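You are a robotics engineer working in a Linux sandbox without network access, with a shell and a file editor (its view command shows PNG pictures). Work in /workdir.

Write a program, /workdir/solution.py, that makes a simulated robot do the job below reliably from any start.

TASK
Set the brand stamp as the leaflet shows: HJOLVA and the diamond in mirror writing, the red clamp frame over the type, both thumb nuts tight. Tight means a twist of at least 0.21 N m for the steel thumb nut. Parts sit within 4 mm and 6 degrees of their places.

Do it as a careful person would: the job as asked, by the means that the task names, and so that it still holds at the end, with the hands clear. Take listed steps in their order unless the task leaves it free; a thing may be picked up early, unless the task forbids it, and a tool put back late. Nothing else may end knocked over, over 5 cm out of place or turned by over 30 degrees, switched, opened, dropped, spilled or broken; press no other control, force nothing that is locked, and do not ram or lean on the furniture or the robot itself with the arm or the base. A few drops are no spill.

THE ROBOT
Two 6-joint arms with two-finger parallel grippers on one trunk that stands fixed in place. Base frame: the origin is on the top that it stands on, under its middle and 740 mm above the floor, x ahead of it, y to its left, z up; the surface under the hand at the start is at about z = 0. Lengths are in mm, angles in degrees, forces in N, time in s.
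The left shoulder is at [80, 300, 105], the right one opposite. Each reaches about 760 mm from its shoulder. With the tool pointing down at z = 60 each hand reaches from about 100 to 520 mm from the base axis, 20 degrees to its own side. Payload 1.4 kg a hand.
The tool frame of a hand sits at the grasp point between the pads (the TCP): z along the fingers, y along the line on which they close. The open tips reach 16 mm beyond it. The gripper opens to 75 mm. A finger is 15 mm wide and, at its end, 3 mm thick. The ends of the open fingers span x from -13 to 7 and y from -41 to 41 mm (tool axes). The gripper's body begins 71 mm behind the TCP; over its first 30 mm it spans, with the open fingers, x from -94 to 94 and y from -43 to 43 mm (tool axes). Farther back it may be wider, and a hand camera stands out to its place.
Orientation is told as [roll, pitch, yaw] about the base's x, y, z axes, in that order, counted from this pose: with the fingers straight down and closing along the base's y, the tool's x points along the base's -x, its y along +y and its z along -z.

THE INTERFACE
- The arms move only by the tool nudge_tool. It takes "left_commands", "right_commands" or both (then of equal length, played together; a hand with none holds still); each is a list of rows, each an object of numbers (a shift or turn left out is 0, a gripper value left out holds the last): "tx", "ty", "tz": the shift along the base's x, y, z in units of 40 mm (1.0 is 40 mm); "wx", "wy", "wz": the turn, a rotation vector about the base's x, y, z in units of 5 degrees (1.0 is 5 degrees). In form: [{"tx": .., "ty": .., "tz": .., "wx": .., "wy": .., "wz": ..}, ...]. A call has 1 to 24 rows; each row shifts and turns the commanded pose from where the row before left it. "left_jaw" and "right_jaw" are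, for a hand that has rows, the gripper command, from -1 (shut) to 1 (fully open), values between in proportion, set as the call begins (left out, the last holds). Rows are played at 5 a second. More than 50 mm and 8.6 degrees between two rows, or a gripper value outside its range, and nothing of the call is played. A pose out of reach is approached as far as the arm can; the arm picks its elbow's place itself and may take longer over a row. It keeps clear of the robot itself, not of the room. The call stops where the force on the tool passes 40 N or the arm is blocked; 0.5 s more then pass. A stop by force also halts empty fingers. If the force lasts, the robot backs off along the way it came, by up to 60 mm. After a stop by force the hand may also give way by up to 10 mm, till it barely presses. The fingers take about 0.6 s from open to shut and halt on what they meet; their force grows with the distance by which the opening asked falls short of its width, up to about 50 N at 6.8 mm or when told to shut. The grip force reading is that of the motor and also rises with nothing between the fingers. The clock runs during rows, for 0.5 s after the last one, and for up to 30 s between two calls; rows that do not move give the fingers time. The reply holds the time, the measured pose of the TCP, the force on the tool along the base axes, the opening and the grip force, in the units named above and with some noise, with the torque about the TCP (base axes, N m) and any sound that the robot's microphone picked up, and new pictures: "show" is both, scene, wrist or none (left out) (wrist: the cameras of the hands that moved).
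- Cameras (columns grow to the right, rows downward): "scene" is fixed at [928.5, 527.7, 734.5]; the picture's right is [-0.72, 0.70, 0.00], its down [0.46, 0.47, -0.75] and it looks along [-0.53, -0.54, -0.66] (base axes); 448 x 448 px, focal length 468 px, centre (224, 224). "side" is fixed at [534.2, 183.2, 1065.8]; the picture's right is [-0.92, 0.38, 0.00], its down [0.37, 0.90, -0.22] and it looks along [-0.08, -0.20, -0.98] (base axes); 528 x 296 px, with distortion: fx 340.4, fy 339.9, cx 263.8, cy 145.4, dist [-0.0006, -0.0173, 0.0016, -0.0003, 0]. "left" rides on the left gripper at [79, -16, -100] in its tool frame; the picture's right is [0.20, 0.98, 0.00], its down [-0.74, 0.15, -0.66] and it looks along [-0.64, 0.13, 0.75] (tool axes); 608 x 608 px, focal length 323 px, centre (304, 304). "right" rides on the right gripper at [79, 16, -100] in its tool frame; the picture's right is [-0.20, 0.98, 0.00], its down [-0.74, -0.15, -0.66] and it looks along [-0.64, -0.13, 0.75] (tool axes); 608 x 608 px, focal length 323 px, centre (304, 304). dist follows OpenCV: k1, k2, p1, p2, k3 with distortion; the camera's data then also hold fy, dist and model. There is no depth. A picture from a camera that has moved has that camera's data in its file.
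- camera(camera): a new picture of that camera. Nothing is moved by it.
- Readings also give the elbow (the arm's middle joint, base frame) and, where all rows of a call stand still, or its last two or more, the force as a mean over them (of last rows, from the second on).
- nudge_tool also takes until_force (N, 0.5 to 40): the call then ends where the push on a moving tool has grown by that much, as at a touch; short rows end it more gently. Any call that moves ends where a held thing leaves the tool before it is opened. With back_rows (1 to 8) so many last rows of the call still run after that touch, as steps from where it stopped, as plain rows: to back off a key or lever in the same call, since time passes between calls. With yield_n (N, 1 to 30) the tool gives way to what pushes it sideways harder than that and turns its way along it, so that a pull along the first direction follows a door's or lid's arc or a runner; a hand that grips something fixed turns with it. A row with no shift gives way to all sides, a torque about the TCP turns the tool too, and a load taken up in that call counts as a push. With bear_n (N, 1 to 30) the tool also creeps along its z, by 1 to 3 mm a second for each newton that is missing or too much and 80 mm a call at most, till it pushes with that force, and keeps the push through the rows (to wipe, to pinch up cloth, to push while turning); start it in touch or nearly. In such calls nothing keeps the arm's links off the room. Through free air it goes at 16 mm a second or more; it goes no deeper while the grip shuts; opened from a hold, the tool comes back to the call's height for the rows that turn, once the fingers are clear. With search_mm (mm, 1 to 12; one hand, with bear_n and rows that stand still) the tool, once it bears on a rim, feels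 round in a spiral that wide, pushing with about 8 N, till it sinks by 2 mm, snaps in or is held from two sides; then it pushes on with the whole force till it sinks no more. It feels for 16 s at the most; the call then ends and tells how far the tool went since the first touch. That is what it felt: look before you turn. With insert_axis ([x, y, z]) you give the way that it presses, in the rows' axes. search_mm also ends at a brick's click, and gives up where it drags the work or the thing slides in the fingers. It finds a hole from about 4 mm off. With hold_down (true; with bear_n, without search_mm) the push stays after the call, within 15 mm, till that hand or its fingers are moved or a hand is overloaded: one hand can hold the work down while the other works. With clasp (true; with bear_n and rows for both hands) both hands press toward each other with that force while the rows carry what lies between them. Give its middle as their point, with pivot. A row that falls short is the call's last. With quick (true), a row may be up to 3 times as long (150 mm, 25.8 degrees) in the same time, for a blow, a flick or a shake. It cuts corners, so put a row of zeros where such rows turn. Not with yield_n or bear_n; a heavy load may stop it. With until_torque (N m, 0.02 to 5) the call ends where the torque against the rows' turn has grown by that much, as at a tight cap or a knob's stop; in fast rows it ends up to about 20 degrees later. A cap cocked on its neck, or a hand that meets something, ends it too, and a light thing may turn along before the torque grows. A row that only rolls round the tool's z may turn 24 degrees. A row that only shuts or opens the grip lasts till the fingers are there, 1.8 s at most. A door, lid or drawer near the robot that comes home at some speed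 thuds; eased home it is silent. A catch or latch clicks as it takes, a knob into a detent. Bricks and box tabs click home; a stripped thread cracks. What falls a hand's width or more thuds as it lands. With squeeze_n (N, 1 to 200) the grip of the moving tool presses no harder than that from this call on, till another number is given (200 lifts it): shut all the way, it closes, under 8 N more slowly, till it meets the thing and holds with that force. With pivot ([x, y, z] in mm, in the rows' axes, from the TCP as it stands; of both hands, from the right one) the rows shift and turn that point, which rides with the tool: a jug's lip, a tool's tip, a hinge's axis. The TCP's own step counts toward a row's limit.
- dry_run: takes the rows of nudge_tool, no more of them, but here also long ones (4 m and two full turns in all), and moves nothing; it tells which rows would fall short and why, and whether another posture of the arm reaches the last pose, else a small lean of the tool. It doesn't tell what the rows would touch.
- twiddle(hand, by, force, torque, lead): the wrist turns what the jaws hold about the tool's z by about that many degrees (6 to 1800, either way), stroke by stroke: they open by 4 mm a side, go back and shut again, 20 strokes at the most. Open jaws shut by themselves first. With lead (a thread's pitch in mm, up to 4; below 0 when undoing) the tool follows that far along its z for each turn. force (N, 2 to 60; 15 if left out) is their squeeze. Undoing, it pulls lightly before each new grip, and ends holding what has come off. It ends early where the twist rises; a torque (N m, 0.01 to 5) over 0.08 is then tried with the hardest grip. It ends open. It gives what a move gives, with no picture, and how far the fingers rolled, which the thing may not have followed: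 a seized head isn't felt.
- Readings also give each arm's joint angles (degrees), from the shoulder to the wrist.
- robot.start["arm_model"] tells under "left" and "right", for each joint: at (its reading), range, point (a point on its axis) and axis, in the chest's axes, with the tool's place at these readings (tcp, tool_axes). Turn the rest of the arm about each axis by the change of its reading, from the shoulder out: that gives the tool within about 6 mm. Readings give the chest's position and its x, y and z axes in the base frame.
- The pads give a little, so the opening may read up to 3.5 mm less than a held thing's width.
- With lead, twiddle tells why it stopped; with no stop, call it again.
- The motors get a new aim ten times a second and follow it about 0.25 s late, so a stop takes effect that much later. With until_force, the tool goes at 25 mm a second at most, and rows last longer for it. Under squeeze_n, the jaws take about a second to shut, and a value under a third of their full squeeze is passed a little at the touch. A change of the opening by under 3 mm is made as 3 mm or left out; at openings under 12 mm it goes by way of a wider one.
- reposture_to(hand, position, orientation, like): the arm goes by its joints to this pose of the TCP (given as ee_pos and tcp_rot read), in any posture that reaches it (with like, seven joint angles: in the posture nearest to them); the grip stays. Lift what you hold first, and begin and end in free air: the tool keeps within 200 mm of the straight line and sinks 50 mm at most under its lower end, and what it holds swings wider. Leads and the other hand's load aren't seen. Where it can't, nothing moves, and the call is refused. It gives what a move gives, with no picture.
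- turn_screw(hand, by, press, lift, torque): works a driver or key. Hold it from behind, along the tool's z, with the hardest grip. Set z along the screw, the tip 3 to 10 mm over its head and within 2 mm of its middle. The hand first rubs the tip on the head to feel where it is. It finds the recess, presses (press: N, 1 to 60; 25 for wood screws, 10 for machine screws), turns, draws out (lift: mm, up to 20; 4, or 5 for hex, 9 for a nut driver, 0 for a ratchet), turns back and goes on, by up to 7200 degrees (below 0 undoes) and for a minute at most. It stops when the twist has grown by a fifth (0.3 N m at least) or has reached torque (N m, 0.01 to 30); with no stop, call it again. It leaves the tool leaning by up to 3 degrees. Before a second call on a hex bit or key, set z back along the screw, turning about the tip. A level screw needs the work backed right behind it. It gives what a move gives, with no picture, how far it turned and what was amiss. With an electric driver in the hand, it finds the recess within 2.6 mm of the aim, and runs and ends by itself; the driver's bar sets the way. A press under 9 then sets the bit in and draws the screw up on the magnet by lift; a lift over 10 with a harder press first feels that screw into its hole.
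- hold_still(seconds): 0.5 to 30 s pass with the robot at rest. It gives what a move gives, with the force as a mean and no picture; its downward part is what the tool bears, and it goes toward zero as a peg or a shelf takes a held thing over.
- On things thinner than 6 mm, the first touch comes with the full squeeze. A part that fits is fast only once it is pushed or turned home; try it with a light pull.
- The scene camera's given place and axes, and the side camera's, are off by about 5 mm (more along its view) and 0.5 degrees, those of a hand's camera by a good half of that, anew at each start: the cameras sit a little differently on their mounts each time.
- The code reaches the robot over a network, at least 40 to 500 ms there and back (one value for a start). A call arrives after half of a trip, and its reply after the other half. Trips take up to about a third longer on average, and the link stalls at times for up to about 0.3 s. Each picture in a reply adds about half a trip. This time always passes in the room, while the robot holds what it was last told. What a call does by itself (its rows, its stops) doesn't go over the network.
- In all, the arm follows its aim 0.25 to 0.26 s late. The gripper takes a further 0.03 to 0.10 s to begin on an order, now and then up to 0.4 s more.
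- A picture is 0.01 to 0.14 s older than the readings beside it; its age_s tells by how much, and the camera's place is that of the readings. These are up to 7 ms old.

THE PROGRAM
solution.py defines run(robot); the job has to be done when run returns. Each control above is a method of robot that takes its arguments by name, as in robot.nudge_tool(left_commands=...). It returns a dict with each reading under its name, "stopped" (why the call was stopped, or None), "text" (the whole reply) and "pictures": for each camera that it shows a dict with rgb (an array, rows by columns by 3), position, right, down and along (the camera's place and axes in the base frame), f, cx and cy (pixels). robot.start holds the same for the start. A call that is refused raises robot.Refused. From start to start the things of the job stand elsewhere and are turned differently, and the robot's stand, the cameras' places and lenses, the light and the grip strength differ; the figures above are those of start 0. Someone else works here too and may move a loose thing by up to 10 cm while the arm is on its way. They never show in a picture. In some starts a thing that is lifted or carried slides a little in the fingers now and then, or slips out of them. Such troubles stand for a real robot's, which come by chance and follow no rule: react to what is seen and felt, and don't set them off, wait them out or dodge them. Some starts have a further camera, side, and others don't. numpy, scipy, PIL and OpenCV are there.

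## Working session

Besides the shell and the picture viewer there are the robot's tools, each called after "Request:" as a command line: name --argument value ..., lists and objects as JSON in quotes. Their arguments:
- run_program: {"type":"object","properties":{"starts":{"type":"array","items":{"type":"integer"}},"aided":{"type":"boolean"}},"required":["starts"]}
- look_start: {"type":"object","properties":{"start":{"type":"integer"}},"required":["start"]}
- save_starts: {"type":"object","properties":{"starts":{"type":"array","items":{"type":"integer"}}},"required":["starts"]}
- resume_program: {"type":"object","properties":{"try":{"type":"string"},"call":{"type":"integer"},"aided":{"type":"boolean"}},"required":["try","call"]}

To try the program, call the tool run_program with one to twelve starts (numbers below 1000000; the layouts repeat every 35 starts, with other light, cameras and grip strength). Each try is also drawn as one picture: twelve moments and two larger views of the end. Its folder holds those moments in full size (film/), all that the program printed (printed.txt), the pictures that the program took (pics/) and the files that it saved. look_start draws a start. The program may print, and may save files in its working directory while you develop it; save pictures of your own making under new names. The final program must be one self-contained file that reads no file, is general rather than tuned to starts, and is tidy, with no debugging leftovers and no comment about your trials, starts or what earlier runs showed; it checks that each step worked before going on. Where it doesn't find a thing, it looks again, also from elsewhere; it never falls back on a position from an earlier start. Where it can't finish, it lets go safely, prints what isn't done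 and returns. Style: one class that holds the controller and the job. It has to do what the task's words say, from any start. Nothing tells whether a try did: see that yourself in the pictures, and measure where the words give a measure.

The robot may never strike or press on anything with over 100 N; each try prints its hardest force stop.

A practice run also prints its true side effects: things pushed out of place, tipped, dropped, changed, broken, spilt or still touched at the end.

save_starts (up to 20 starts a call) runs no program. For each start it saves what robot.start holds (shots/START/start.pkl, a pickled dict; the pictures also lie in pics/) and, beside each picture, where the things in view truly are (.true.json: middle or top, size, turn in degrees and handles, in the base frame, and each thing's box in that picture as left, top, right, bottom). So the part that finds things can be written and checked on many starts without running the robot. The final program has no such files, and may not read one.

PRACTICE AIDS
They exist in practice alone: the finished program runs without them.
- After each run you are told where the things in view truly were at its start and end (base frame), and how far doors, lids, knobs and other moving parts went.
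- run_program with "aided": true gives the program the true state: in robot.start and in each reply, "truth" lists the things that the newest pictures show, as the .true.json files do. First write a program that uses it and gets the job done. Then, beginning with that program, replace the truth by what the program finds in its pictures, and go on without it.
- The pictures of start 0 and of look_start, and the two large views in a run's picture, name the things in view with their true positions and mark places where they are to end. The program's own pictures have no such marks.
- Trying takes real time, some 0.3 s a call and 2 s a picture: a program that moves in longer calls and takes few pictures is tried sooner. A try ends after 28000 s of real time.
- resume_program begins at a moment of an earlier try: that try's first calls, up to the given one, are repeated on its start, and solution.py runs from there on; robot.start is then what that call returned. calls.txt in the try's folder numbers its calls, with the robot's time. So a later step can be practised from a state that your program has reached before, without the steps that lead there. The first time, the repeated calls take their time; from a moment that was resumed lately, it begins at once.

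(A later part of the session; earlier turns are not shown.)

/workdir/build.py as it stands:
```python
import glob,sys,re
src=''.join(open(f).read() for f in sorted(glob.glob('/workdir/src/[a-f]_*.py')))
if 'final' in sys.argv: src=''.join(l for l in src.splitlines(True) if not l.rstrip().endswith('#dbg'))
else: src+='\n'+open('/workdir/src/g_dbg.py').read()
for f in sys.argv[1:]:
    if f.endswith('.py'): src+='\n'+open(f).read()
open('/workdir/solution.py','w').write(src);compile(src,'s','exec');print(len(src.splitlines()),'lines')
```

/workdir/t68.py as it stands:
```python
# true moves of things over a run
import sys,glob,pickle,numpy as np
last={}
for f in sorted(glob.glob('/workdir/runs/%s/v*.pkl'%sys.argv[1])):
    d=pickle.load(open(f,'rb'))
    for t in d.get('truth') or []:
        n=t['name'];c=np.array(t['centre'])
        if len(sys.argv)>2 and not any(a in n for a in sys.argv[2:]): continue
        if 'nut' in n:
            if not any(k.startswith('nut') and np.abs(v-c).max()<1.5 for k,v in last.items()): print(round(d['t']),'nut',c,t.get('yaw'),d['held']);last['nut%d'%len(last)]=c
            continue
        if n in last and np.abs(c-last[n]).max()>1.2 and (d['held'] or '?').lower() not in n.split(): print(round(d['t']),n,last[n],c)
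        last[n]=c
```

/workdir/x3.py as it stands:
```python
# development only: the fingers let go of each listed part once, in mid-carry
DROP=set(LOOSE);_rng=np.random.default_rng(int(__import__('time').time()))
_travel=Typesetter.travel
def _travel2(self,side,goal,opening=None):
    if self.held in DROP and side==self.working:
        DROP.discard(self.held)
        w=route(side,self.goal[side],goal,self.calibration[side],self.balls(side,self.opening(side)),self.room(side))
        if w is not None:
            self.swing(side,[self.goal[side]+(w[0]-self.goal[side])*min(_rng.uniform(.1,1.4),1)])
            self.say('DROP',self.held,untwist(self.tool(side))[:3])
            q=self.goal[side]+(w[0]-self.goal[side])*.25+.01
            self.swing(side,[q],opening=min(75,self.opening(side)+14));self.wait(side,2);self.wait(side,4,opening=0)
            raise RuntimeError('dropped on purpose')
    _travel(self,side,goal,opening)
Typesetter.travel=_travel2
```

Request:
run_program --starts '[53,58,67,88,93,102]' --aided true

```text
start 53: the program ran to its end; ended at 1476 s after 775 calls; force stops 0; side effects: none; picture: runs/027_start53/film.png
truly, at the start (base frame, mm): stamp chase middle [400.0, -69.0, 20.0], turned -177.0 degrees; diamond type middle [197.0, -14.0, 18.0], turned -97.0 degrees; letter a type middle [449.0, -167.0, 18.0], turned 19.0 degrees; letter v type middle [641.0, 20.0, 18.0], turned 111.0 degrees; letter l type middle [156.0, -72.0, 18.0], turned 61.0 degrees; letter o type middle [627.0, -172.0, 18.0], turned 38.0 degrees; letter j type middle [396.0, -224.0, 18.0], turned 73.0 degrees; letter h type middle [689.0, -93.0, 18.0], turned -18.0 degrees; clamp frame middle [348.0, 164.0, 5.0], turned -150.0 degrees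; steel thumb nut middle [573.0, 103.0, 6.0], turned 3.0 degrees; steel thumb nut middle [350.0, -162.0, 6.0], turned 154.0 degrees; leaflet middle [396.0, -359.0, 133.0], turned 180.0 degrees
truly, at the end (base frame, mm): stamp chase middle [400.0, -69.0, 20.0], turned -177.0 degrees; diamond type middle [476.0, -65.0, 28.0], turned -177.0 degrees; letter a type middle [453.0, -66.0, 28.0], turned -177.0 degrees; letter v type middle [425.0, -67.0, 28.0], turned -177.0 degrees; letter l type middle [401.0, -69.0, 28.0], turned -177.0 degrees; letter o type middle [376.0, -70.0, 28.0], turned 3.0 degrees; letter j type middle [352.0, -71.0, 28.0], turned -177.0 degrees; letter h type middle [329.0, -72.0, 28.0], turned 3.0 degrees; clamp frame middle [399.0, -68.0, 23.0], turned -177.0 degrees; steel thumb nut middle [520.0, -63.0, 33.0], turned -17.0 degrees; steel thumb nut middle [280.0, -75.0, 33.0], turned 172.0 degrees; leaflet middle [396.0, -359.0, 133.0], turned 180.0 degrees; trial roll middle [-100.0, -390.0, 49.0], turned 140.0 degrees
Trying again: the frame was not seen under the hand.
Trying again: the frame was not seen under the hand.
The stamp is set.

start 58: the program ran to its end; ended at 1672 s after 815 calls; force stops 0; side effects: none; picture: runs/027_start58/film.png
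truly, at the start (base frame, mm): stamp chase middle [470.0, -158.0, 20.0], turned -167.0 degrees; diamond type middle [337.0, -55.0, 18.0], turned 22.0 degrees; letter a type middle [525.0, 104.0, 18.0], turned -49.0 degrees; letter v type middle [711.0, 42.0, 18.0], turned 129.0 degrees; letter l type middle [203.0, -61.0, 18.0], turned 75.0 degrees; letter o type middle [489.0, -44.0, 18.0], turned 166.0 degrees; letter j type middle [208.0, 64.0, 18.0], turned -48.0 degrees; letter h type middle [377.0, 122.0, 18.0], turned 38.0 degrees; clamp frame middle [447.0, 25.0, 5.0], turned -180.0 degrees; steel thumb nut middle [701.0, -141.0, 6.0], turned -57.0 degrees; steel thumb nut middle [244.0, -149.0, 6.0], turned 168.0 degrees; leaflet middle [454.0, -353.0, 133.0], turned -177.0 degrees
truly, at the end (base frame, mm): stamp chase middle [470.0, -158.0, 20.0], turned -167.0 degrees; diamond type middle [544.0, -141.0, 28.0], turned 13.0 degrees; letter a type middle [521.0, -146.0, 28.0], turned -167.0 degrees; letter v type middle [494.0, -152.0, 28.0], turned -167.0 degrees; letter l type middle [471.0, -158.0, 28.0], turned -167.0 degrees; letter o type middle [447.0, -163.0, 28.0], turned -167.0 degrees; letter j type middle [423.0, -169.0, 28.0], turned -167.0 degrees; letter h type middle [401.0, -174.0, 28.0], turned 13.0 degrees; clamp frame middle [471.0, -158.0, 23.0], turned -167.0 degrees; steel thumb nut middle [587.0, -131.0, 33.0], turned -76.0 degrees; steel thumb nut middle [353.0, -185.0, 33.0], turned 142.0 degrees; leaflet middle [454.0, -353.0, 133.0], turned -177.0 degrees; trial roll middle [-100.0, -390.0, 49.0], turned 140.0 degrees
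Trying again: the fingers did not get hold of the nut 2.
The stamp is set.

start 67: the program ran to its end; ended at 2192 s after 1092 calls; force stops 0; side effects: none; picture: runs/027_start67/film.png
truly, at the start (base frame, mm): stamp chase middle [404.0, -84.0, 20.0], turned -169.0 degrees; diamond type middle [181.0, -223.0, 18.0], turned -41.0 degrees; letter a type middle [322.0, -198.0, 18.0], turned 38.0 degrees; letter v type middle [535.0, 208.0, 18.0], turned -173.0 degrees; letter l type middle [472.0, 147.0, 18.0], turned -37.0 degrees; letter o type middle [748.0, -2.0, 18.0], turned 2.0 degrees; letter j type middle [197.0, -144.0, 18.0], turned -103.0 degrees; letter h type middle [644.0, -176.0, 18.0], turned 122.0 degrees; clamp frame middle [452.0, 30.0, 5.0], turned 180.0 degrees; steel thumb nut middle [799.0, 131.0, 6.0], turned 37.0 degrees; steel thumb nut middle [222.0, 158.0, 6.0], turned -15.0 degrees; leaflet middle [455.0, -356.0, 133.0], turned -178.0 degrees
truly, at the end (base frame, mm): stamp chase middle [404.0, -84.0, 20.0], turned -169.0 degrees; diamond type middle [479.0, -69.0, 28.0], turned 11.0 degrees; letter a type middle [456.0, -74.0, 28.0], turned -169.0 degrees; letter v type middle [429.0, -79.0, 28.0], turned -169.0 degrees; letter l type middle [405.0, -84.0, 28.0], turned -169.0 degrees; letter o type middle [381.0, -89.0, 28.0], turned -169.0 degrees; letter j type middle [357.0, -94.0, 28.0], turned -169.0 degrees; letter h type middle [335.0, -98.0, 28.0], turned -169.0 degrees; clamp frame middle [404.0, -85.0, 23.0], turned 11.0 degrees; steel thumb nut middle [522.0, -60.0, 33.0], turned 64.0 degrees; steel thumb nut middle [286.0, -108.0, 33.0], turned 174.0 degrees; leaflet middle [455.0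, -356.0, 133.0], turned -178.0 degrees; trial roll middle [-100.0, -390.0, 49.0], turned 140.0 degrees
Trying again: the L was not seen under the hand.
Trying again: the frame was not seen under the hand.
Trying again: the left arm was stopped: stopped in row 16 (left hand): the held thing left the tool; the commanded pose is now the measured one.
Trying again: the V does not sit right.
Trying again: the right arm was stopped: stopped in row 2 (right hand): the held thing left the tool; the commanded pose is now the measured one.
Trying again: the frame was not seen under the hand.
Trying again: the right arm was stopped: stopped in row 8 (right hand): the held thing left the tool; the commanded pose is now the measured one.
Trying again: the frame was not seen under the hand.
The stamp is set.

start 88: the program ran to its end; ended at 1655 s after 831 calls; force stops 0; side effects: none; picture: runs/027_start88/film.png
truly, at the start (base frame, mm): stamp chase middle [400.0, -69.0, 20.0], turned -177.0 degrees; diamond type middle [197.0, -14.0, 18.0], turned -97.0 degrees; letter a type middle [449.0, -167.0, 18.0], turned 19.0 degrees; letter v type middle [641.0, 20.0, 18.0], turned 111.0 degrees; letter l type middle [156.0, -72.0, 18.0], turned 61.0 degrees; letter o type middle [627.0, -172.0, 18.0], turned 38.0 degrees; letter j type middle [396.0, -224.0, 18.0], turned 73.0 degrees; letter h type middle [689.0, -93.0, 18.0], turned -18.0 degrees; clamp frame middle [348.0, 164.0, 5.0], turned -150.0 degrees; steel thumb nut middle [573.0, 103.0, 6.0], turned 3.0 degrees; steel thumb nut middle [350.0, -162.0, 6.0], turned 154.0 degrees; leaflet middle [396.0, -359.0, 133.0], turned 180.0 degrees
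truly, at the end (base frame, mm): stamp chase middle [400.0, -69.0, 20.0], turned -177.0 degrees; diamond type middle [476.0, -65.0, 28.0], turned -177.0 degrees; letter a type middle [453.0, -66.0, 28.0], turned -177.0 degrees; letter v type middle [425.0, -68.0, 28.0], turned -177.0 degrees; letter l type middle [401.0, -69.0, 28.0], turned -177.0 degrees; letter o type middle [376.0, -70.0, 28.0], turned 3.0 degrees; letter j type middle [352.0, -71.0, 28.0], turned -177.0 degrees; letter h type middle [329.0, -72.0, 28.0], turned 2.0 degrees; clamp frame middle [399.0, -68.0, 23.0], turned -177.0 degrees; steel thumb nut middle [520.0, -63.0, 33.0], turned -17.0 degrees; steel thumb nut middle [280.0, -75.0, 33.0], turned -178.0 degrees; leaflet middle [396.0, -359.0, 133.0], turned 180.0 degrees; trial roll middle [-100.0, -390.0, 49.0], turned 140.0 degrees
Trying again: the L does not sit in the fingers as it should.
Trying again: the right arm was stopped: stopped in row 9 (right hand): the held thing left the tool; the commanded pose is now the measured one.
Trying again: the frame was not seen under the hand.
Trying again: the left arm was stopped: stopped in row 6 (left hand): the held thing left the tool; the commanded pose is now the measured one.
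Trying again: the frame was not seen under the hand.
Trying again: the fingers did not get down beside the frame.
Trying again: the frame was not seen under the hand.
The stamp is set.

start 93: the program ran to its end; ended at 1653 s after 792 calls; force stops 0; side effects: none; picture: runs/027_start93/film.png
truly, at the start (base frame, mm): stamp chase middle [470.0, -158.0, 20.0], turned -167.0 degrees; diamond type middle [337.0, -55.0, 18.0], turned 22.0 degrees; letter a type middle [525.0, 104.0, 18.0], turned -49.0 degrees; letter v type middle [711.0, 42.0, 18.0], turned 129.0 degrees; letter l type middle [203.0, -61.0, 18.0], turned 75.0 degrees; letter o type middle [489.0, -44.0, 18.0], turned 166.0 degrees; letter j type middle [208.0, 64.0, 18.0], turned -48.0 degrees; letter h type middle [377.0, 122.0, 18.0], turned 38.0 degrees; clamp frame middle [447.0, 25.0, 5.0], turned -180.0 degrees; steel thumb nut middle [701.0, -141.0, 6.0], turned -57.0 degrees; steel thumb nut middle [244.0, -149.0, 6.0], turned 168.0 degrees; leaflet middle [454.0, -353.0, 133.0], turned -177.0 degrees
truly, at the end (base frame, mm): stamp chase middle [470.0, -158.0, 20.0], turned -167.0 degrees; diamond type middle [544.0, -141.0, 28.0], turned 13.0 degrees; letter a type middle [521.0, -146.0, 28.0], turned -167.0 degrees; letter v type middle [495.0, -152.0, 28.0], turned -167.0 degrees; letter l type middle [471.0, -158.0, 28.0], turned -167.0 degrees; letter o type middle [447.0, -163.0, 28.0], turned -167.0 degrees; letter j type middle [423.0, -169.0, 28.0], turned -167.0 degrees; letter h type middle [401.0, -174.0, 28.0], turned 13.0 degrees; clamp frame middle [471.0, -158.0, 23.0], turned -167.0 degrees; steel thumb nut middle [587.0, -131.0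, 33.0], turned -70.0 degrees; steel thumb nut middle [353.0, -185.0, 33.0], turned 146.0 degrees; leaflet middle [454.0, -353.0, 133.0], turned -177.0 degrees; trial roll middle [-100.0, -390.0, 49.0], turned 140.0 degrees
The stamp is set.

start 102: the program ran to its end; ended at 1790 s after 942 calls; force stops 0; side effects: none; picture: runs/027_start102/film.png
truly, at the start (base frame, mm): stamp chase middle [404.0, -84.0, 20.0], turned -169.0 degrees; diamond type middle [181.0, -223.0, 18.0], turned -41.0 degrees; letter a type middle [322.0, -198.0, 18.0], turned 38.0 degrees; letter v type middle [535.0, 208.0, 18.0], turned -173.0 degrees; letter l type middle [472.0, 147.0, 18.0], turned -37.0 degrees; letter o type middle [748.0, -2.0, 18.0], turned 2.0 degrees; letter j type middle [197.0, -144.0, 18.0], turned -103.0 degrees; letter h type middle [644.0, -176.0, 18.0], turned 122.0 degrees; clamp frame middle [452.0, 30.0, 5.0], turned 180.0 degrees; steel thumb nut middle [799.0, 131.0, 6.0], turned 37.0 degrees; steel thumb nut middle [222.0, 158.0, 6.0], turned -15.0 degrees; leaflet middle [455.0, -356.0, 133.0], turned -178.0 degrees
truly, at the end (base frame, mm): stamp chase middle [404.0, -84.0, 20.0], turned -169.0 degrees; diamond type middle [479.0, -69.0, 28.0], turned 11.0 degrees; letter a type middle [456.0, -73.0, 28.0], turned -169.0 degrees; letter v type middle [429.0, -79.0, 28.0], turned -169.0 degrees; letter l type middle [405.0, -84.0, 28.0], turned -169.0 degrees; letter o type middle [381.0, -89.0, 28.0], turned 11.0 degrees; letter j type middle [357.0, -93.0, 28.0], turned -169.0 degrees; letter h type middle [335.0, -98.0, 28.0], turned -169.0 degrees; clamp frame middle [403.0, -85.0, 23.0], turned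 -169.0 degrees; steel thumb nut middle [522.0, -60.0, 33.0], turned -2.0 degrees; steel thumb nut middle [286.0, -108.0, 33.0], turned 171.0 degrees; leaflet middle [455.0, -356.0, 133.0], turned -178.0 degrees; trial roll middle [-100.0, -390.0, 49.0], turned 140.0 degrees
Trying again: the frame was not seen under the hand.
Trying again: the left arm was stopped: stopped in row 9 (left hand): the held thing left the tool; the commanded pose is now the measured one.
The stamp is set.
```

```bash
cd /workdir && export OMP_NUM_THREADS=1 OPENBLAS_NUM_THREADS=1; g(){ grep -B$3 -A$4 "TROUBLE.*$2" runs/$1/log.txt | grep -v "  saw" | cut -c1-140; echo ----; }; g 027_start67 "V does not" 62 22; g 027_start88 "get down" 22 6;  g 027_start58 "get hold" 22 16; g 027_start88 "L does not" 14 6; python3 t68.py 027_start67 V
```

```text
 428 look right
 428   chase [-0.4 -0.8  1.5] -0.23 171
 428   seat L [-1.   0.1 -1.4 -0.1  1.1  0.6] ray 1.7
 428 CHECKPOINT 235 O
 428 PLAN frame 32.3 left [-92.8   0.   17.8   0.  -45.    0. ] 0.0 75.0 True
 442 look left
 442   no frame q 0.68 n 210 [1.  0.9]
 446 look left
 455 look left
 455   no chase q 1.00 n 29 [0. 1.]
 455 TROUBLE the frame was not seen under the hand
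 455 CHECKPOINT 247 O
 458 PLAN frame 33.2 left [-129.8    0.    17.8    0.   -45.     0. ] 0.0 75.0 True
 467 look left
 471 look left
 478   pre [-1.3 -0.3  0.6  0.3 -0.1 -0.5]
 480   shut 53.7
 486 RAKE O left [710.8 108.5   4.9   2.    4.7 -45. ] [586.3 -15.9] 40
 493 look left
 500   rake [811.5  14.8   5.6   2.    3.6 -44.7]
 509   rake [689.5 -97.1 -14.3   3.    5.2 -43.1]
 521 look left
 521   no nut 1 q 0.84 n 51 [1.  0.4]
 521 CHECKPOINT 274 O
 521 RELAY frame [ 160.  -30.    0.   -0.   -0. -120.] 45
 527 TROUBLE the left arm was stopped: stopped in row 16 (left hand): the held thing left the tool; the commanded pose is now the measured o
 527 CHECKPOINT 276 O
 535 look left
 537 look left
 537   chase [-0.4  0.5  0. ] -0.01 283
 537   seat diamond [-1.   0.3 -1.2 -1.1  0.   0.2] ray 1.4
 537   chase [-0.4  0.5 -0. ] -0.01 283
 537   seat A [ 2.1  2.7 -2.7 -0.8  0.4 -1.1] ray 2.7
 537   no V q 0.62 n 24 [0.6 0.3]
 544 look left
 549 look left
 555 look left
 555 TROUBLE the V does not sit right
 555 CHECKPOINT 291 O
 562 look left
 562   no nut 1 q 0.65 n 52 [1.  0.6]
 562   blob [350.3 -95.3  21. ] 0.82
 562   blob [350.3 -95.3  21. ] 0.77
 562   no L q 0.67 n 27 [0.9 0.9]
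 562   no L q 0.72 n 46 [1.  0.9]
 562   astray L [ 333.6  -98.1   13.5  -12.9   -3.9 -168.5] tilt 9 q 0.92 n 37
 571 look left
 571   blob [370.4 -90.5  21. ] 0.96
 571   no V q 1.00 n 14 [0.9 1. ]
 571   astray L [ 335.8  -95.9   10.    -0.8    0.9 -169.4] tilt 1 q 0.99 n 69
 571   astray frame [400.1  -8.3  18.3   7.6  17.5  96.4] tilt 17 q 0.95 n 151
 578 look left
 578   no nut 1 q 0.94 n 52 [1.  0.5]
----
 638   shut 53.5
 641 RELAY frame [370.  90.   0.   0.   0.  30.] -20
 648 look left
 648   in hand [ 0.2  0.1 -0.5 -3.2  0.4 -0. ] q 1.00 n 85 ray -0.0
 661 CHECKPOINT 367 H
 661 PLAN frame 30.5 left [-115.8    0.    17.8    0.   -45.     0. ] 0.0 75.0 True
 674 look left
 682 look left
 682 TROUBLE the frame was not seen under the hand
 682 CHECKPOINT 376 H
 685 PLAN frame 35.4 left [-115.8    0.    17.8    0.   -45.     0. ] 0.0 75.0 True
 695 look left
 701 look left
 708   pre [-6.7 -2.4 -1.5  0.5 -1.4 -0. ]
 708 TROUBLE the fingers did not get down beside the frame
 708 CHECKPOINT 390 H
 713 PLAN frame 37.3 right [-92.8   0.   17.8   0.  -45.    0. ] 0.0 75.0 True
 726 look right
 734 look right
 734   no chase q 1.00 n 19 [0. 1.]
----
1252   hover [-120.5    7.    45.1    0.1    0.3  140.1]
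1254   land  [-119.2    6.9   37.6   -0.     0.3  140.3]
1255   touch [-119.3    6.7   37.2   -0.1    0.2  140.3]
1268   hover [-118.6    0.5   40.7   -0.7   -0.2  139.9]
1270   land  [-120.    -0.4   35.2   -0.1    0.   140.1]
1271   touch [-119.8   -0.    34.5   -0.1   -0.1  140. ]
1277 look right
1277   chase [-0.7  0.2  0.9] -0.01 64
1277   seat nut 2 [-4.9  0.5 -2.7  0.7  0.1  0. ] ray 5.6
1277 STROKE nut 2 34.0 ['right', 38, np.int64(232), np.int64(136)]
1283 look right
1283   no chase q 1.00 n 13 [0.  0.7]
1283   no chase q 1.00 n 15 [0.  0.6]
1283   chase [0. 0. 0.] 0.00 None
1296   stroke 0 [-0.07, 0.08, 0.06] [ 0.5  0.3  0.3 -0.2 -0.1 -1.1]
1310   stroke 1 [-0.08, 0.06, 0.11] [ 0.4  0.1 -0.4 -0.1  0.3 -1. ]
1324   stroke 2 [-0.03, 0.1, 0.1] [ 1.2  0.3 -0.2 -0.3  0.1 -0.9]
1340   stroke 3 [-0.13, 0.07, 0.09] [-1.7  0.2  0.4 -0.3 -0.6 -0.7]
1353   stroke 4 [-0.06, 0.07, 0.09] [ 0.2  0.1 -0.2 -0.3  0.  -0.9]
1368   stroke 5 [-0.06, 0.12, 0.09] [ 2.7  0.2  1.4 -0.1  0.2 -0.6]
1382   stroke 6 [-0.03, 0.13, 0.05] [ 1.3  0.1  0.4 -0.2  0.  -0.9]
1396 TROUBLE the fingers did not get hold of the nut 2
1396 CHECKPOINT 693 nut 2
1405 STROKE nut 2 37.0 ['right', 38, np.int64(232), np.int64(136)]
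1409 look right
1409   no chase q 1.00 n 15 [0.  0.7]
1409   no chase q 1.00 n 15 [0.  0.7]
1409   chase [0. 0. 0.] 0.00 None
1420   stroke 0 [-0.04, 0.13, 0.09] [ 2.2 -0.3  1.5 -0.6  0.3 -1.1]
1433   stroke 1 [-0.09, 0.11, 0.08] [-0.1  0.2 -0.1  0.2 -0.1 -0.8]
1449   stroke 2 [0.04, 0.06, 0.1] [ 1.4 -0.3  1.7 -0.5  0.1 -0.6]
1464   stroke 3 [-0.06, 0.09, 0.08] [ 0.9  0.  -0.6 -0.3 -0.1 -1.2]
1478   stroke 4 [-0.11, 0.08, 0.13] [-0.2  0.1  0.  -0.4 -0.5 -0.8]
1493   stroke 5 [0.01, 0.13, 0.07] [ 2.8 -0.3  3.4 -0.3  0.4 -0.6]
1507   stroke 6 [-0.1, 0.13, 0.14] [-1.2 -0.3  0.  -0.4 -0.1 -0.7]
1524   stroke 7 [0.04, 0.17, 0.08] [ 4.1 -0.1  3.7 -0.1  1.  -0.7]
1538   stroke 8 [-0.05, 0.1, 0.1] [-0.8 -0.2 -0.5 -0.5  0.1 -1.2]
1552   stroke 9 [-0.08, 0.05, 0.1] [-0.1 -0.1  0.1 -0.4 -0.1 -1. ]
----
 301 PLAN L 7.0 left [  8.5  -0.   32.4  46.6  -0.  173.9] 0.0 50.0 True
 314 look left
 318 look left
 318   no chase q 0.93 n 14 [0.1 0.9]
 321   pre [ 0.5  0.6 -0.7 -0.  -0.  -0. ]
 323   shut 25.5
 326 FIT L
 333 look left
 333   no L q 0.77 n 56 [0.8 0.9]
 333   chase [0.  0.1 1. ] 0.24 137
 333 TROUBLE the L does not sit in the fingers as it should
 333 CHECKPOINT 183 L
 336 RELAY L [370.  30.   0.   0.   0. 180.] 30
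 340 look left
 340   in hand [-0.3  0.1  0.   0.2  0.6 -0.1] q 0.81 n 72 ray 0.4
 340   no nut 1 q 0.62 n 52 [1.  0.7]
----
```

```bash
cd /workdir && for f in runs/02[267]_*/log.txt runs/018_*/log.txt runs/021_*/log.txt; do awk -v f=$f '/PLAN/{p=$0} /RELAY|RAKE|FIT|STROKE/{q=$0} /left the tool|left the fingers/{print substr(f,6,13), $1, "|", substr(p,1,75), "|", substr(q,1,22)}' $f; done; grep -c SOUND runs/027*/log.txt; grep -h SOUND runs/027*/log.txt | head -20
```

```text
022_start18/l 457 |  433 PLAN J 9.6 right [  0.    1.9  32.   -7.9  -7.9 -89.8] 0.0 44.0 False |  449 RELAY J [ 430. -1
022_start18/l 555 |  534 PLAN frame 32.9 left [-0.   0.  17.5  0.  -0.   0. ] 0.0 75.0 False |  484 FIT J
022_start18/l 670 |  636 PLAN frame 35.2 left [-115.8    0.    17.8    0.   -45.     0. ] 0.0 7 |  662 RAKE H left [654.
022_start20/l 1049 | 1020 PLAN nut 2 3.7 left [ -3.5   1.3  18.9  -3.5 -19.8 -19.8] 0.0 52.0 Tru | 1046 FIT nut 2
022_start21/l 154 |  128 PLAN A 8.8 right [ -2.5   0.   32.4   0.  -30.    0. ] 0.0 50.0 True |  151 FIT A
022_start21/l 398 |  376 PLAN O 6.5 left [ -3.8   0.   32.4   0.  -20.    0. ] 0.0 50.0 True |  334 FIT L
022_start23/l 96 |   67 PLAN diamond 4.6 right [ -5.5   0.   32.4   0.  -30.    0. ] 0.0 50.0  |   93 FIT diamond
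022_start23/l 359 |  282 PLAN frame 26.4 left [  7.8  -0.   17.8  68.9  -0.  166.3] 0.0 75.0 Tr |  352 RELAY frame [310.
022_start24/l 628 |  607 PLAN H 6.2 left [ -0.8   0.   32.4   0.  -20.    0. ] 0.0 50.0 True |  625 FIT H
026_start35/l 122 |   94 PLAN H 1.0 right [-0.  -1.9 32.   7.9 -7.9 89.8] 0.0 49.0 False |  119 RELAY H [160. -90
026_start35/l 1046 |  888 PLAN nut 1 4.1 right [ -2.9  -2.4  18.9   7.  -19.2  39.6] 0.0 52.0 Tr |  948 STROKE nut 1 23.6
026_start37/l 346 |  324 PLAN L 9.8 right [-0. -0. 31.  0. -0. 90.] 0.0 46.0 False |  292 FIT V
026_start40/l 283 |  256 PLAN O 5.6 left [  0.8  -0.   32.4  31.3  -0.  177.3] 0.0 50.0 True |  228 FIT L
026_start40/l 574 |  545 PLAN H 5.0 left [  0.8  -0.   32.4  31.3  -0.  177.3] 0.0 50.0 True |  570 FIT H
027_start102/ 852 |  818 PLAN frame 49.8 left [115.8  -0.   17.8  68.9  -0.  166.3] 0.0 75.0 Tr |  848 RAKE nut 2 left [
027_start67/l 527 |  458 PLAN frame 33.2 left [-129.8    0.    17.8    0.   -45.     0. ] 0.0 7 |  521 RELAY frame [ 160
027_start67/l 729 |  705 PLAN V 24.0 right [-18.4   0.   26.2 -85.9   0.  158.2] 0.0 50.0 False |  726 RELAY V [273.5   
027_start67/l 1241 | 1218 PLAN frame 45.9 right [-129.8    0.    17.8    0.   -45.     0. ] 0.0  | 1180 RELAY frame [340.
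027_start88/l 486 |  460 PLAN J 9.5 right [  0.    1.9  32.   -7.9  -7.9 -89.8] 0.0 44.0 False |  477 RELAY J [ 430. -1
027_start88/l 602 |  582 PLAN frame 33.2 left [-0.   0.  17.5  0.  -0.   0. ] 0.0 75.0 False |  529 FIT J
018_start2/lo 592 |  569 PLAN J 3.8 right [  6.8  -0.   32.4  31.3  -0.  177.3] 0.0 [np.float64 |  589 FIT J
021_start2/lo 288 |  262 PLAN V 7.2 right [  9.8  -0.   31.9  58.6  -0.  170.2] 0.0 50.0 True |  245 RELAY V [ 310.  2
021_start23/l 283 |  214 PLAN frame 29.9 left [  7.8  -0.   17.8  68.9  -0.  166.3] 0.0 75.0 Tr |  270 RELAY frame [280.
021_start3/lo 224 |  193 PLAN diamond 4.2 left [  3.8  -0.   32.4  31.3  -0.  177.3] 0.0 50.0 T |  109 RELAY frame [250.
021_start3/lo 304 |  277 PLAN A 8.4 right [  0.    1.9  32.   -7.9  -7.9 -89.8] 0.0 53.0 False |  300 RELAY A [ 220.   
021_start3/lo 738 |  712 PLAN J 3.6 left [  1.1   0.   32.    0.  -10.    0. ] 0.0 50.0 True |  735 FIT J
runs/027_start102/log.txt:0
runs/027_start53/log.txt:0
runs/027_start58/log.txt:0
runs/027_start67/log.txt:0
runs/027_start88/log.txt:0
runs/027_start93/log.txt:0
```

```bash
cd /workdir && cp -r src src_v7 && python3 build.py x3.py
```

```text
2428 lines
```

Request:
run_program --starts '[47,65,68,44,45,46,48,49]' --aided true

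```text
start 47: the simulator could not run this start; take another

start 65: the program ran to its end; ended at 3198 s after 1637 calls; force stops 0; side effects: none; picture: runs/028_start65/film.png
truly, at the start (base frame, mm): stamp chase middle [491.0, 56.0, 20.0], turned -124.0 degrees; diamond type middle [261.0, -4.0, 18.0], turned -167.0 degrees; letter a type middle [304.0, -56.0, 18.0], turned 149.0 degrees; letter v type middle [645.0, 199.0, 18.0], turned -12.0 degrees; letter l type middle [206.0, 69.0, 18.0], turned 117.0 degrees; letter o type middle [537.0, 390.0, 18.0], turned -138.0 degrees; letter j type middle [151.0, -19.0, 18.0], turned 0.0 degrees; letter h type middle [313.0, 268.0, 18.0], turned -28.0 degrees; clamp frame middle [375.0, 153.0, 5.0], turned -118.0 degrees; steel thumb nut middle [314.0, 400.0, 6.0], turned -27.0 degrees; steel thumb nut middle [209.0, -90.0, 6.0], turned -12.0 degrees; trial roll middle [276.0, -488.0, 49.0], turned -175.0 degrees; leaflet middle [565.0, -155.0, 133.0], turned -135.0 degrees
truly, at the end (base frame, mm): stamp chase middle [490.0, 56.0, 20.0], turned -124.0 degrees; diamond type middle [533.0, 119.0, 28.0], turned 56.0 degrees; letter a type middle [520.0, 99.0, 28.0], turned -124.0 degrees; letter v type middle [504.0, 76.0, 28.0], turned -124.0 degrees; letter l type middle [491.0, 57.0, 28.0], turned -124.0 degrees; letter o type middle [477.0, 36.0, 28.0], turned -124.0 degrees; letter j type middle [463.0, 16.0, 28.0], turned -124.0 degrees; letter h type middle [449.0, -4.0, 28.0], turned 56.0 degrees; clamp frame middle [490.0, 57.0, 23.0], turned 56.0 degrees; steel thumb nut middle [558.0, 155.0, 33.0], turned -9.0 degrees; steel thumb nut middle [423.0, -43.0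, 33.0], turned -43.0 degrees; trial roll middle [276.0, -488.0, 49.0], turned -175.0 degrees; leaflet middle [565.0, -155.0, 133.0], turned -135.0 degrees
Trying again: dropped on purpose.
Trying again: the diamond was not seen under the hand.
Trying again: dropped on purpose.
Trying again: the left arm was stopped: stopped in row 4 (left hand): the held thing left the tool; the commanded pose is now the measured one.
Trying again: dropped on purpose.
Trying again: dropped on purpose.
Trying again: dropped on purpose.
Trying again: dropped on purpose.
Trying again: dropped on purpose.
Trying again: the right arm was stopped: stopped in row 8 (right hand): the held thing left the tool; the commanded pose is now the measured one.
Trying again: dropped on purpose.
Trying again: dropped on purpose.
Trying again: dropped on purpose.
The stamp is set.

start 68: the program ran to its end; ended at 6617 s after 3194 calls; force stops 0; side effects: none; picture: runs/028_start68/film.png
truly, at the start (base frame, mm): stamp chase middle [371.0, 27.0, 20.0], turned -92.0 degrees; diamond type middle [311.0, -310.0, 18.0], turned -140.0 degrees; letter a type middle [149.0, -66.0, 18.0], turned 177.0 degrees; letter v type middle [469.0, 112.0, 18.0], turned 41.0 degrees; letter l type middle [466.0, -109.0, 18.0], turned -76.0 degrees; letter o type middle [381.0, 226.0, 18.0], turned -75.0 degrees; letter j type middle [207.0, -123.0, 18.0], turned 168.0 degrees; letter h type middle [467.0, 267.0, 18.0], turned -138.0 degrees; clamp frame middle [232.0, 119.0, 5.0], turned -95.0 degrees; steel thumb nut middle [420.0, 322.0, 6.0], turned -82.0 degrees; steel thumb nut middle [280.0, -124.0, 6.0], turned 41.0 degrees; leaflet middle [624.0, 47.0, 133.0], turned -85.0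 degrees; trial roll middle [690.0, -500.0, 49.0], turned -130.0 degrees
truly, at the end (base frame, mm): stamp chase middle [371.0, 26.0, 20.0], turned -92.0 degrees; diamond type middle [375.0, 101.0, 28.0], turned -93.0 degrees; letter a type middle [374.0, 78.0, 28.0], turned -93.0 degrees; letter v type middle [373.0, 50.0, 28.0], turned -93.0 degrees; letter l type middle [371.0, 26.0, 28.0], turned -93.0 degrees; letter o type middle [370.0, 1.0, 28.0], turned 87.0 degrees; letter j type middle [370.0, -23.0, 28.0], turned -93.0 degrees; letter h type middle [368.0, -45.0, 28.0], turned -93.0 degrees; clamp frame middle [372.0, 25.0, 23.0], turned -92.0 degrees; steel thumb nut middle [158.0, -114.0, 6.0], turned -58.0 degrees; steel thumb nut middle [364.0, 134.0, 33.0], turned -41.0 degrees
Trying again: dropped on purpose.
Trying again: dropped on purpose.
Trying again: the A was not seen under the hand.
Trying again: the fingers did not get hold of the A.
Trying again: the fingers did not get hold of the A.
Trying again: the A was not seen under the hand.
Trying again: dropped on purpose.
Trying again: dropped on purpose.
Trying again: dropped on purpose.
Trying again: the fingers did not get hold of the O.
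Trying again: the O was not seen under the hand.
Trying again: the fingers did not get hold of the O.
Trying again: the fingers did not get hold of the O.
Trying again: dropped on purpose.
Trying again: the right arm was stopped: stopped in row 6 (right hand): the held thing left the tool; the commanded pose is now the measured one.
Trying again: dropped on purpose.
Trying again: dropped on purpose.
Trying again: dropped on purpose.
Trying again: the nut 1 was not seen under the hand.
Trying again: the nut 1 has missed its stud.
Trying again: the nut 1 does not go onto its stud.
Trying again: the nut 1 does not go onto its stud.
Trying again: the left arm was stopped: stopped in row 10 (left hand): the held thing left the tool; the commanded pose is now the measured one.
Trying again: the nut 1 does not go onto its stud.
Trying again: the nut 1 does not go onto its stud.
Trying again: the nut 1 does not sit right.
Trying again: the nut 1 does not go onto its stud.
Trying again: the nut 1 does not go onto its stud.
Trying again: the right arm was stopped: stopped in row 6 (right hand): the held thing left the tool; the commanded pose is now the measured one.
Trying again: the fingers did not get hold of the nut 1.
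Trying again: the fingers did not get hold of the nut 1.
Trying again: the nut 1 does not go onto its stud.
Trying again: the nut 1 does not go onto its stud.
Trying again: the nut 1 does not go onto its stud.
Trying again: the nut 1 does not go onto its stud.
Trying again: the nut 1 does not go onto its stud.
Giving up: the nut 1 has failed too often.
Not done: the nut 1 is not set, the nut 2 is not set.

start 44: the program ran to its end; ended at 492 s after 208 calls; force stops 0; side effects: none; picture: runs/028_start44/film.png
truly, at the start (base frame, mm): stamp chase middle [387.0, 56.0, 20.0], turned 89.0 degrees; diamond type middle [173.0, -14.0, 18.0], turned 66.0 degrees; letter a type middle [301.0, -131.0, 18.0], turned -129.0 degrees; letter v type middle [321.0, 408.0, 18.0], turned 102.0 degrees; letter l type middle [463.0, -101.0, 18.0], turned 73.0 degrees; letter o type middle [479.0, 7.0, 18.0], turned -153.0 degrees; letter j type middle [174.0, -120.0, 18.0], turned -47.0 degrees; letter h type middle [497.0, 156.0, 18.0], turned 72.0 degrees; clamp frame middle [190.0, 224.0, 5.0], turned 91.0 degrees; steel thumb nut middle [300.0, 66.0, 6.0], turned 53.0 degrees; steel thumb nut middle [493.0, -185.0, 6.0], turned 107.0 degrees; leaflet middle [649.0, 97.0, 133.0], turned -92.0 degrees; trial roll middle [690.0, -500.0, 49.0], turned -130.0 degrees
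truly, at the end (base frame, mm): stamp chase middle [387.0, 56.0, 20.0], turned 89.0 degrees; diamond type middle [386.0, -21.0, 28.0], turned 90.0 degrees; letter a type middle [246.0, -91.0, 15.0], turned -125.0 degrees; letter v type middle [321.0, 408.0, 18.0], turned 102.0 degrees; letter l type middle [463.0, -101.0, 18.0], turned 73.0 degrees; letter o type middle [479.0, 7.0, 18.0], turned -153.0 degrees; letter j type middle [174.0, -120.0, 18.0], turned -47.0 degrees; letter h type middle [497.0, 156.0, 18.0], turned 72.0 degrees; clamp frame middle [190.0, 224.0, 5.0], turned 91.0 degrees; steel thumb nut middle [300.0, 66.0, 6.0], turned 53.0 degrees; steel thumb nut middle [493.0, -185.0, 6.0], turned 107.0 degrees; leaflet middle [649.0, 97.0, 133.0], turned -92.0 degrees
Trying again: the left arm was stopped: stopped in row 5 (left hand): the held thing left the tool; the commanded pose is now the measured one.
Trying again: dropped on purpose.
Giving up: the A cannot be found.
Not done: the A is not set, the V is not set, the L is not set, the O is not set, the J is not set, the H is not set, the frame is not set, the nut 1 is not set, the nut 2 is not set.

start 45: the program ran to its end; ended at 13032 s after 5438 calls; force stops 0; side effects: none; picture: runs/028_start45/film.png
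truly, at the start (base frame, mm): stamp chase middle [306.0, 83.0, 20.0], turned -10.0 degrees; diamond type middle [609.0, 161.0, 18.0], turned -134.0 degrees; letter a type middle [491.0, 114.0, 18.0], turned -154.0 degrees; letter v type middle [123.0, -9.0, 18.0], turned 56.0 degrees; letter l type middle [662.0, 88.0, 18.0], turned -136.0 degrees; letter o type middle [406.0, -121.0, 18.0], turned 29.0 degrees; letter j type middle [467.0, 197.0, 18.0], turned -175.0 degrees; letter h type middle [113.0, 86.0, 18.0], turned -18.0 degrees; clamp frame middle [376.0, -34.0, 5.0], turned -1.0 degrees; steel thumb nut middle [297.0, 187.0, 6.0], turned -18.0 degrees; steel thumb nut middle [461.0, -179.0, 6.0], turned -131.0 degrees; leaflet middle [478.0, 340.0, 133.0], turned -4.0 degrees
truly, at the end (base frame, mm): stamp chase middle [305.0, 83.0, 20.0], turned -10.0 degrees; diamond type middle [230.0, 96.0, 28.0], turned 170.0 degrees; letter a type middle [254.0, 92.0, 28.0], turned -10.0 degrees; letter v type middle [281.0, 87.0, 28.0], turned -10.0 degrees; letter l type middle [304.0, 83.0, 28.0], turned -10.0 degrees; letter o type middle [329.0, 79.0, 28.0], turned 170.0 degrees; letter j type middle [353.0, 75.0, 28.0], turned -10.0 degrees; letter h type middle [375.0, 71.0, 28.0], turned 170.0 degrees; clamp frame middle [306.0, 83.0, 23.0], turned -10.0 degrees; steel thumb nut middle [188.0, 103.0, 33.0], turned 163.0 degrees; steel thumb nut middle [424.0, 62.0, 33.0], turned -101.0 degrees; leaflet middle [478.0, 340.0, 133.0], turned -4.0 degrees
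Trying again: dropped on purpose.
Trying again: dropped on purpose.
Trying again: dropped on purpose.
Trying again: dropped on purpose.
Trying again: dropped on purpose.
Trying again: dropped on purpose.
Trying again: dropped on purpose.
Trying again: dropped on purpose.
Trying again: dropped on purpose.
Trying again: dropped on purpose.
Trying again: the nut 2 does not sit right.
Trying again: the fingers did not get hold of the nut 2.
Trying again: the nut 2 does not come tight.
Trying again: the nut 2 does not come tight.
Trying again: the nut 2 does not come tight.
Trying again: the nut 2 does not come tight.
Trying again: the nut 2 does not come tight.
Trying again: the nut 2 does not come tight.
Trying again: the nut 2 does not come tight.
Trying again: the nut 2 does not come tight.
Trying again: the nut 2 does not come tight.
Trying again: the nut 2 does not come tight.
Trying again: the nut 2 does not come tight.
Trying again: the nut 2 does not come tight.
Trying again: the nut 2 does not come tight.
Trying again: the nut 2 does not come tight.
Trying again: the nut 2 does not come tight.
Trying again: the nut 2 does not come tight.
Trying again: the nut 2 does not come tight.
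Trying again: the nut 2 does not come tight.
Trying again: the nut 2 does not come tight.
Trying again: the nut 2 does not come tight.
Trying again: the nut 2 does not come tight.
Trying again: the nut 2 does not come tight.
Trying again: the nut 2 does not come tight.
Trying again: the nut 2 does not come tight.
Trying again: the nut 2 does not come tight.
Trying again: the nut 2 does not come tight.
Giving up: the nut 2 has failed too often.
Not done: the nut 2 is not tight.

start 46: the program ran to its end; ended at 8078 s after 3629 calls; force stops 0; side effects: none; picture: runs/028_start46/film.png
truly, at the start (base frame, mm): stamp chase middle [412.0, 20.0, 20.0], turned 81.0 degrees; diamond type middle [268.0, -130.0, 18.0], turned -153.0 degrees; letter a type middle [420.0, -251.0, 18.0], turned -48.0 degrees; letter v type middle [388.0, 377.0, 18.0], turned 148.0 degrees; letter l type middle [328.0, -228.0, 18.0], turned -140.0 degrees; letter o type middle [386.0, 252.0, 18.0], turned -37.0 degrees; letter j type middle [198.0, -81.0, 18.0], turned 153.0 degrees; letter h type middle [462.0, 270.0, 18.0], turned -6.0 degrees; clamp frame middle [273.0, 122.0, 5.0], turned -95.0 degrees; steel thumb nut middle [172.0, 323.0, 6.0], turned 74.0 degrees; steel thumb nut middle [157.0, 8.0, 6.0], turned 116.0 degrees; leaflet middle [614.0, 17.0, 133.0], turned -86.0 degrees; trial roll middle [690.0, -500.0, 49.0], turned -130.0 degrees
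truly, at the end (base frame, mm): stamp chase middle [412.0, 20.0, 20.0], turned 81.0 degrees; diamond type middle [399.0, -55.0, 28.0], turned 81.0 degrees; letter a type middle [403.0, -32.0, 28.0], turned 81.0 degrees; letter v type middle [408.0, -5.0, 28.0], turned 81.0 degrees; letter l type middle [412.0, 19.0, 28.0], turned 81.0 degrees; letter o type middle [416.0, 44.0, 28.0], turned 81.0 degrees; letter j type middle [419.0, 67.0, 28.0], turned 81.0 degrees; letter h type middle [423.0, 90.0, 28.0], turned 81.0 degrees; clamp frame middle [411.0, 20.0, 23.0], turned -99.0 degrees; steel thumb nut middle [431.0, 138.0, 33.0], turned -119.0 degrees; steel thumb nut middle [393.0, -98.0, 33.0], turned 43.0 degrees
Trying again: dropped on purpose.
Trying again: dropped on purpose.
Trying again: dropped on purpose.
Trying again: dropped on purpose.
Trying again: dropped on purpose.
Trying again: dropped on purpose.
Trying again: dropped on purpose.
Trying again: dropped on purpose.
Trying again: the frame does not go down.
Trying again: dropped on purpose.
Trying again: dropped on purpose.
Trying again: the nut 2 does not sit right.
Trying again: the fingers did not get hold of the nut 2.
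Trying again: the fingers did not get hold of the nut 2.
Trying again: the fingers did not get hold of the nut 2.
Trying again: the fingers did not get hold of the nut 2.
Trying again: the fingers did not get hold of the nut 2.
Trying again: the fingers did not get hold of the nut 2.
Trying again: the fingers did not get hold of the nut 2.
Trying again: the fingers did not get hold of the nut 2.
Trying again: the fingers did not get hold of the nut 2.
Trying again: the fingers did not get hold of the nut 2.
Trying again: the left arm was stopped: stopped in row 1 (left hand): the held thing left the tool; the commanded pose is now the measured one.
Trying again: the fingers did not get hold of the nut 2.
Trying again: the fingers did not get hold of the nut 2.
Trying again: the left arm was stopped: stopped in row 3 (left hand): the held thing left the tool; the commanded pose is now the measured one.
Trying again: the fingers did not get hold of the nut 2.
Trying again: the fingers did not get hold of the nut 2.
Trying again: the fingers did not get hold of the nut 2.
Trying again: the left arm was stopped: stopped in row 1 (left hand): the held thing left the tool; the commanded pose is now the measured one.
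Trying again: the fingers did not get hold of the nut 2.
Trying again: the nut 2 does not come tight.
Trying again: the nut 2 does not come tight.
Trying again: the nut 2 does not come tight.
Trying again: the nut 2 does not come tight.
Trying again: the nut 2 does not come tight.
Trying again: the nut 2 does not come tight.
Trying again: the nut 2 does not come tight.
Trying again: the nut 2 does not come tight.
Giving up: the nut 2 has failed too often.
Not done: the nut 2 is not tight.

start 48: the program ran to its end; ended at 2160 s after 1206 calls; force stops 0; side effects: none; picture: runs/028_start48/film.png
truly, at the start (base frame, mm): stamp chase middle [366.0, 59.0, 20.0], turned -97.0 degrees; diamond type middle [313.0, -233.0, 18.0], turned -176.0 degrees; letter a type middle [448.0, -149.0, 18.0], turned -150.0 degrees; letter v type middle [181.0, 286.0, 18.0], turned 50.0 degrees; letter l type middle [173.0, -8.0, 18.0], turned 124.0 degrees; letter o type middle [423.0, 265.0, 18.0], turned -25.0 degrees; letter j type middle [364.0, -136.0, 18.0], turned -10.0 degrees; letter h type middle [370.0, 352.0, 18.0], turned -95.0 degrees; clamp frame middle [246.0, 47.0, 5.0], turned -89.0 degrees; steel thumb nut middle [321.0, 269.0, 6.0], turned -19.0 degrees; steel thumb nut middle [106.0, -82.0, 6.0], turned 164.0 degrees; leaflet middle [629.0, 107.0, 133.0], turned -98.0 degrees; trial roll middle [690.0, -500.0, 49.0], turned -130.0 degrees
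truly, at the end (base frame, mm): stamp chase middle [366.0, 59.0, 20.0], turned -97.0 degrees; diamond type middle [375.0, 134.0, 28.0], turned -97.0 degrees; letter a type middle [372.0, 111.0, 28.0], turned -97.0 degrees; letter v type middle [369.0, 84.0, 28.0], turned -97.0 degrees; letter l type middle [366.0, 60.0, 28.0], turned -97.0 degrees; letter o type middle [363.0, 35.0, 28.0], turned -97.0 degrees; letter j type middle [361.0, 11.0, 28.0], turned -97.0 degrees; letter h type middle [358.0, -12.0, 28.0], turned -97.0 degrees; clamp frame middle [366.0, 58.0, 23.0], turned -96.0 degrees; steel thumb nut middle [380.0, 178.0, 33.0], turned -29.0 degrees; steel thumb nut middle [352.0, -60.0, 33.0], turned 94.0 degrees; leaflet middle [629.0, 107.0, 133.0], turned -98.0 degrees
Trying again: dropped on purpose.
Trying again: dropped on purpose.
Trying again: the A was not seen under the hand.
Trying again: dropped on purpose.
Trying again: the A was not seen under the hand.
Trying again: the fingers did not get hold of the A.
Trying again: the A was not seen under the hand.
Trying again: dropped on purpose.
Trying again: dropped on purpose.
Trying again: dropped on purpose.
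Trying again: the right arm was stopped: stopped in row 15 (right hand): the held thing left the tool; the commanded pose is now the measured one.
Trying again: dropped on purpose.
Trying again: dropped on purpose.
Trying again: dropped on purpose.
Trying again: dropped on purpose.
The stamp is set.

start 49: the program ran to its end; ended at 2011 s after 1109 calls; force stops 0; side effects: none; picture: runs/028_start49/film.png
truly, at the start (base frame, mm): stamp chase middle [462.0, 139.0, 20.0], turned -141.0 degrees; diamond type middle [245.0, 262.0, 18.0], turned -119.0 degrees; letter a type middle [252.0, -26.0, 18.0], turned -87.0 degrees; letter v type middle [501.0, 359.0, 18.0], turned -82.0 degrees; letter l type middle [159.0, 3.0, 18.0], turned 63.0 degrees; letter o type middle [312.0, 237.0, 18.0], turned 71.0 degrees; letter j type middle [333.0, -84.0, 18.0], turned -28.0 degrees; letter h type middle [611.0, 134.0, 18.0], turned -2.0 degrees; clamp frame middle [362.0, 188.0, 5.0], turned -133.0 degrees; steel thumb nut middle [380.0, 396.0, 6.0], turned -130.0 degrees; steel thumb nut middle [238.0, -158.0, 6.0], turned 80.0 degrees; trial roll middle [276.0, -488.0, 49.0], turned -175.0 degrees; leaflet middle [665.0, -37.0, 133.0], turned -133.0 degrees
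truly, at the end (base frame, mm): stamp chase middle [462.0, 139.0, 20.0], turned -141.0 degrees; diamond type middle [522.0, 186.0, 28.0], turned 39.0 degrees; letter a type middle [503.0, 172.0, 28.0], turned -141.0 degrees; letter v type middle [482.0, 154.0, 28.0], turned -141.0 degrees; letter l type middle [463.0, 139.0, 28.0], turned -141.0 degrees; letter o type middle [444.0, 124.0, 28.0], turned 39.0 degrees; letter j type middle [425.0, 109.0, 28.0], turned -141.0 degrees; letter h type middle [407.0, 94.0, 28.0], turned 38.0 degrees; clamp frame middle [461.0, 138.0, 23.0], turned -141.0 degrees; steel thumb nut middle [556.0, 213.0, 33.0], turned -133.0 degrees; steel thumb nut middle [369.0, 64.0, 33.0], turned 155.0 degrees; trial roll middle [276.0, -488.0, 49.0], turned -175.0 degrees
Trying again: dropped on purpose.
Trying again: dropped on purpose.
Trying again: dropped on purpose.
Trying again: dropped on purpose.
Trying again: dropped on purpose.
Trying again: dropped on purpose.
Trying again: the O was not seen under the hand.
Trying again: dropped on purpose.
Trying again: dropped on purpose.
Trying again: dropped on purpose.
Trying again: dropped on purpose.
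The stamp is set.
```

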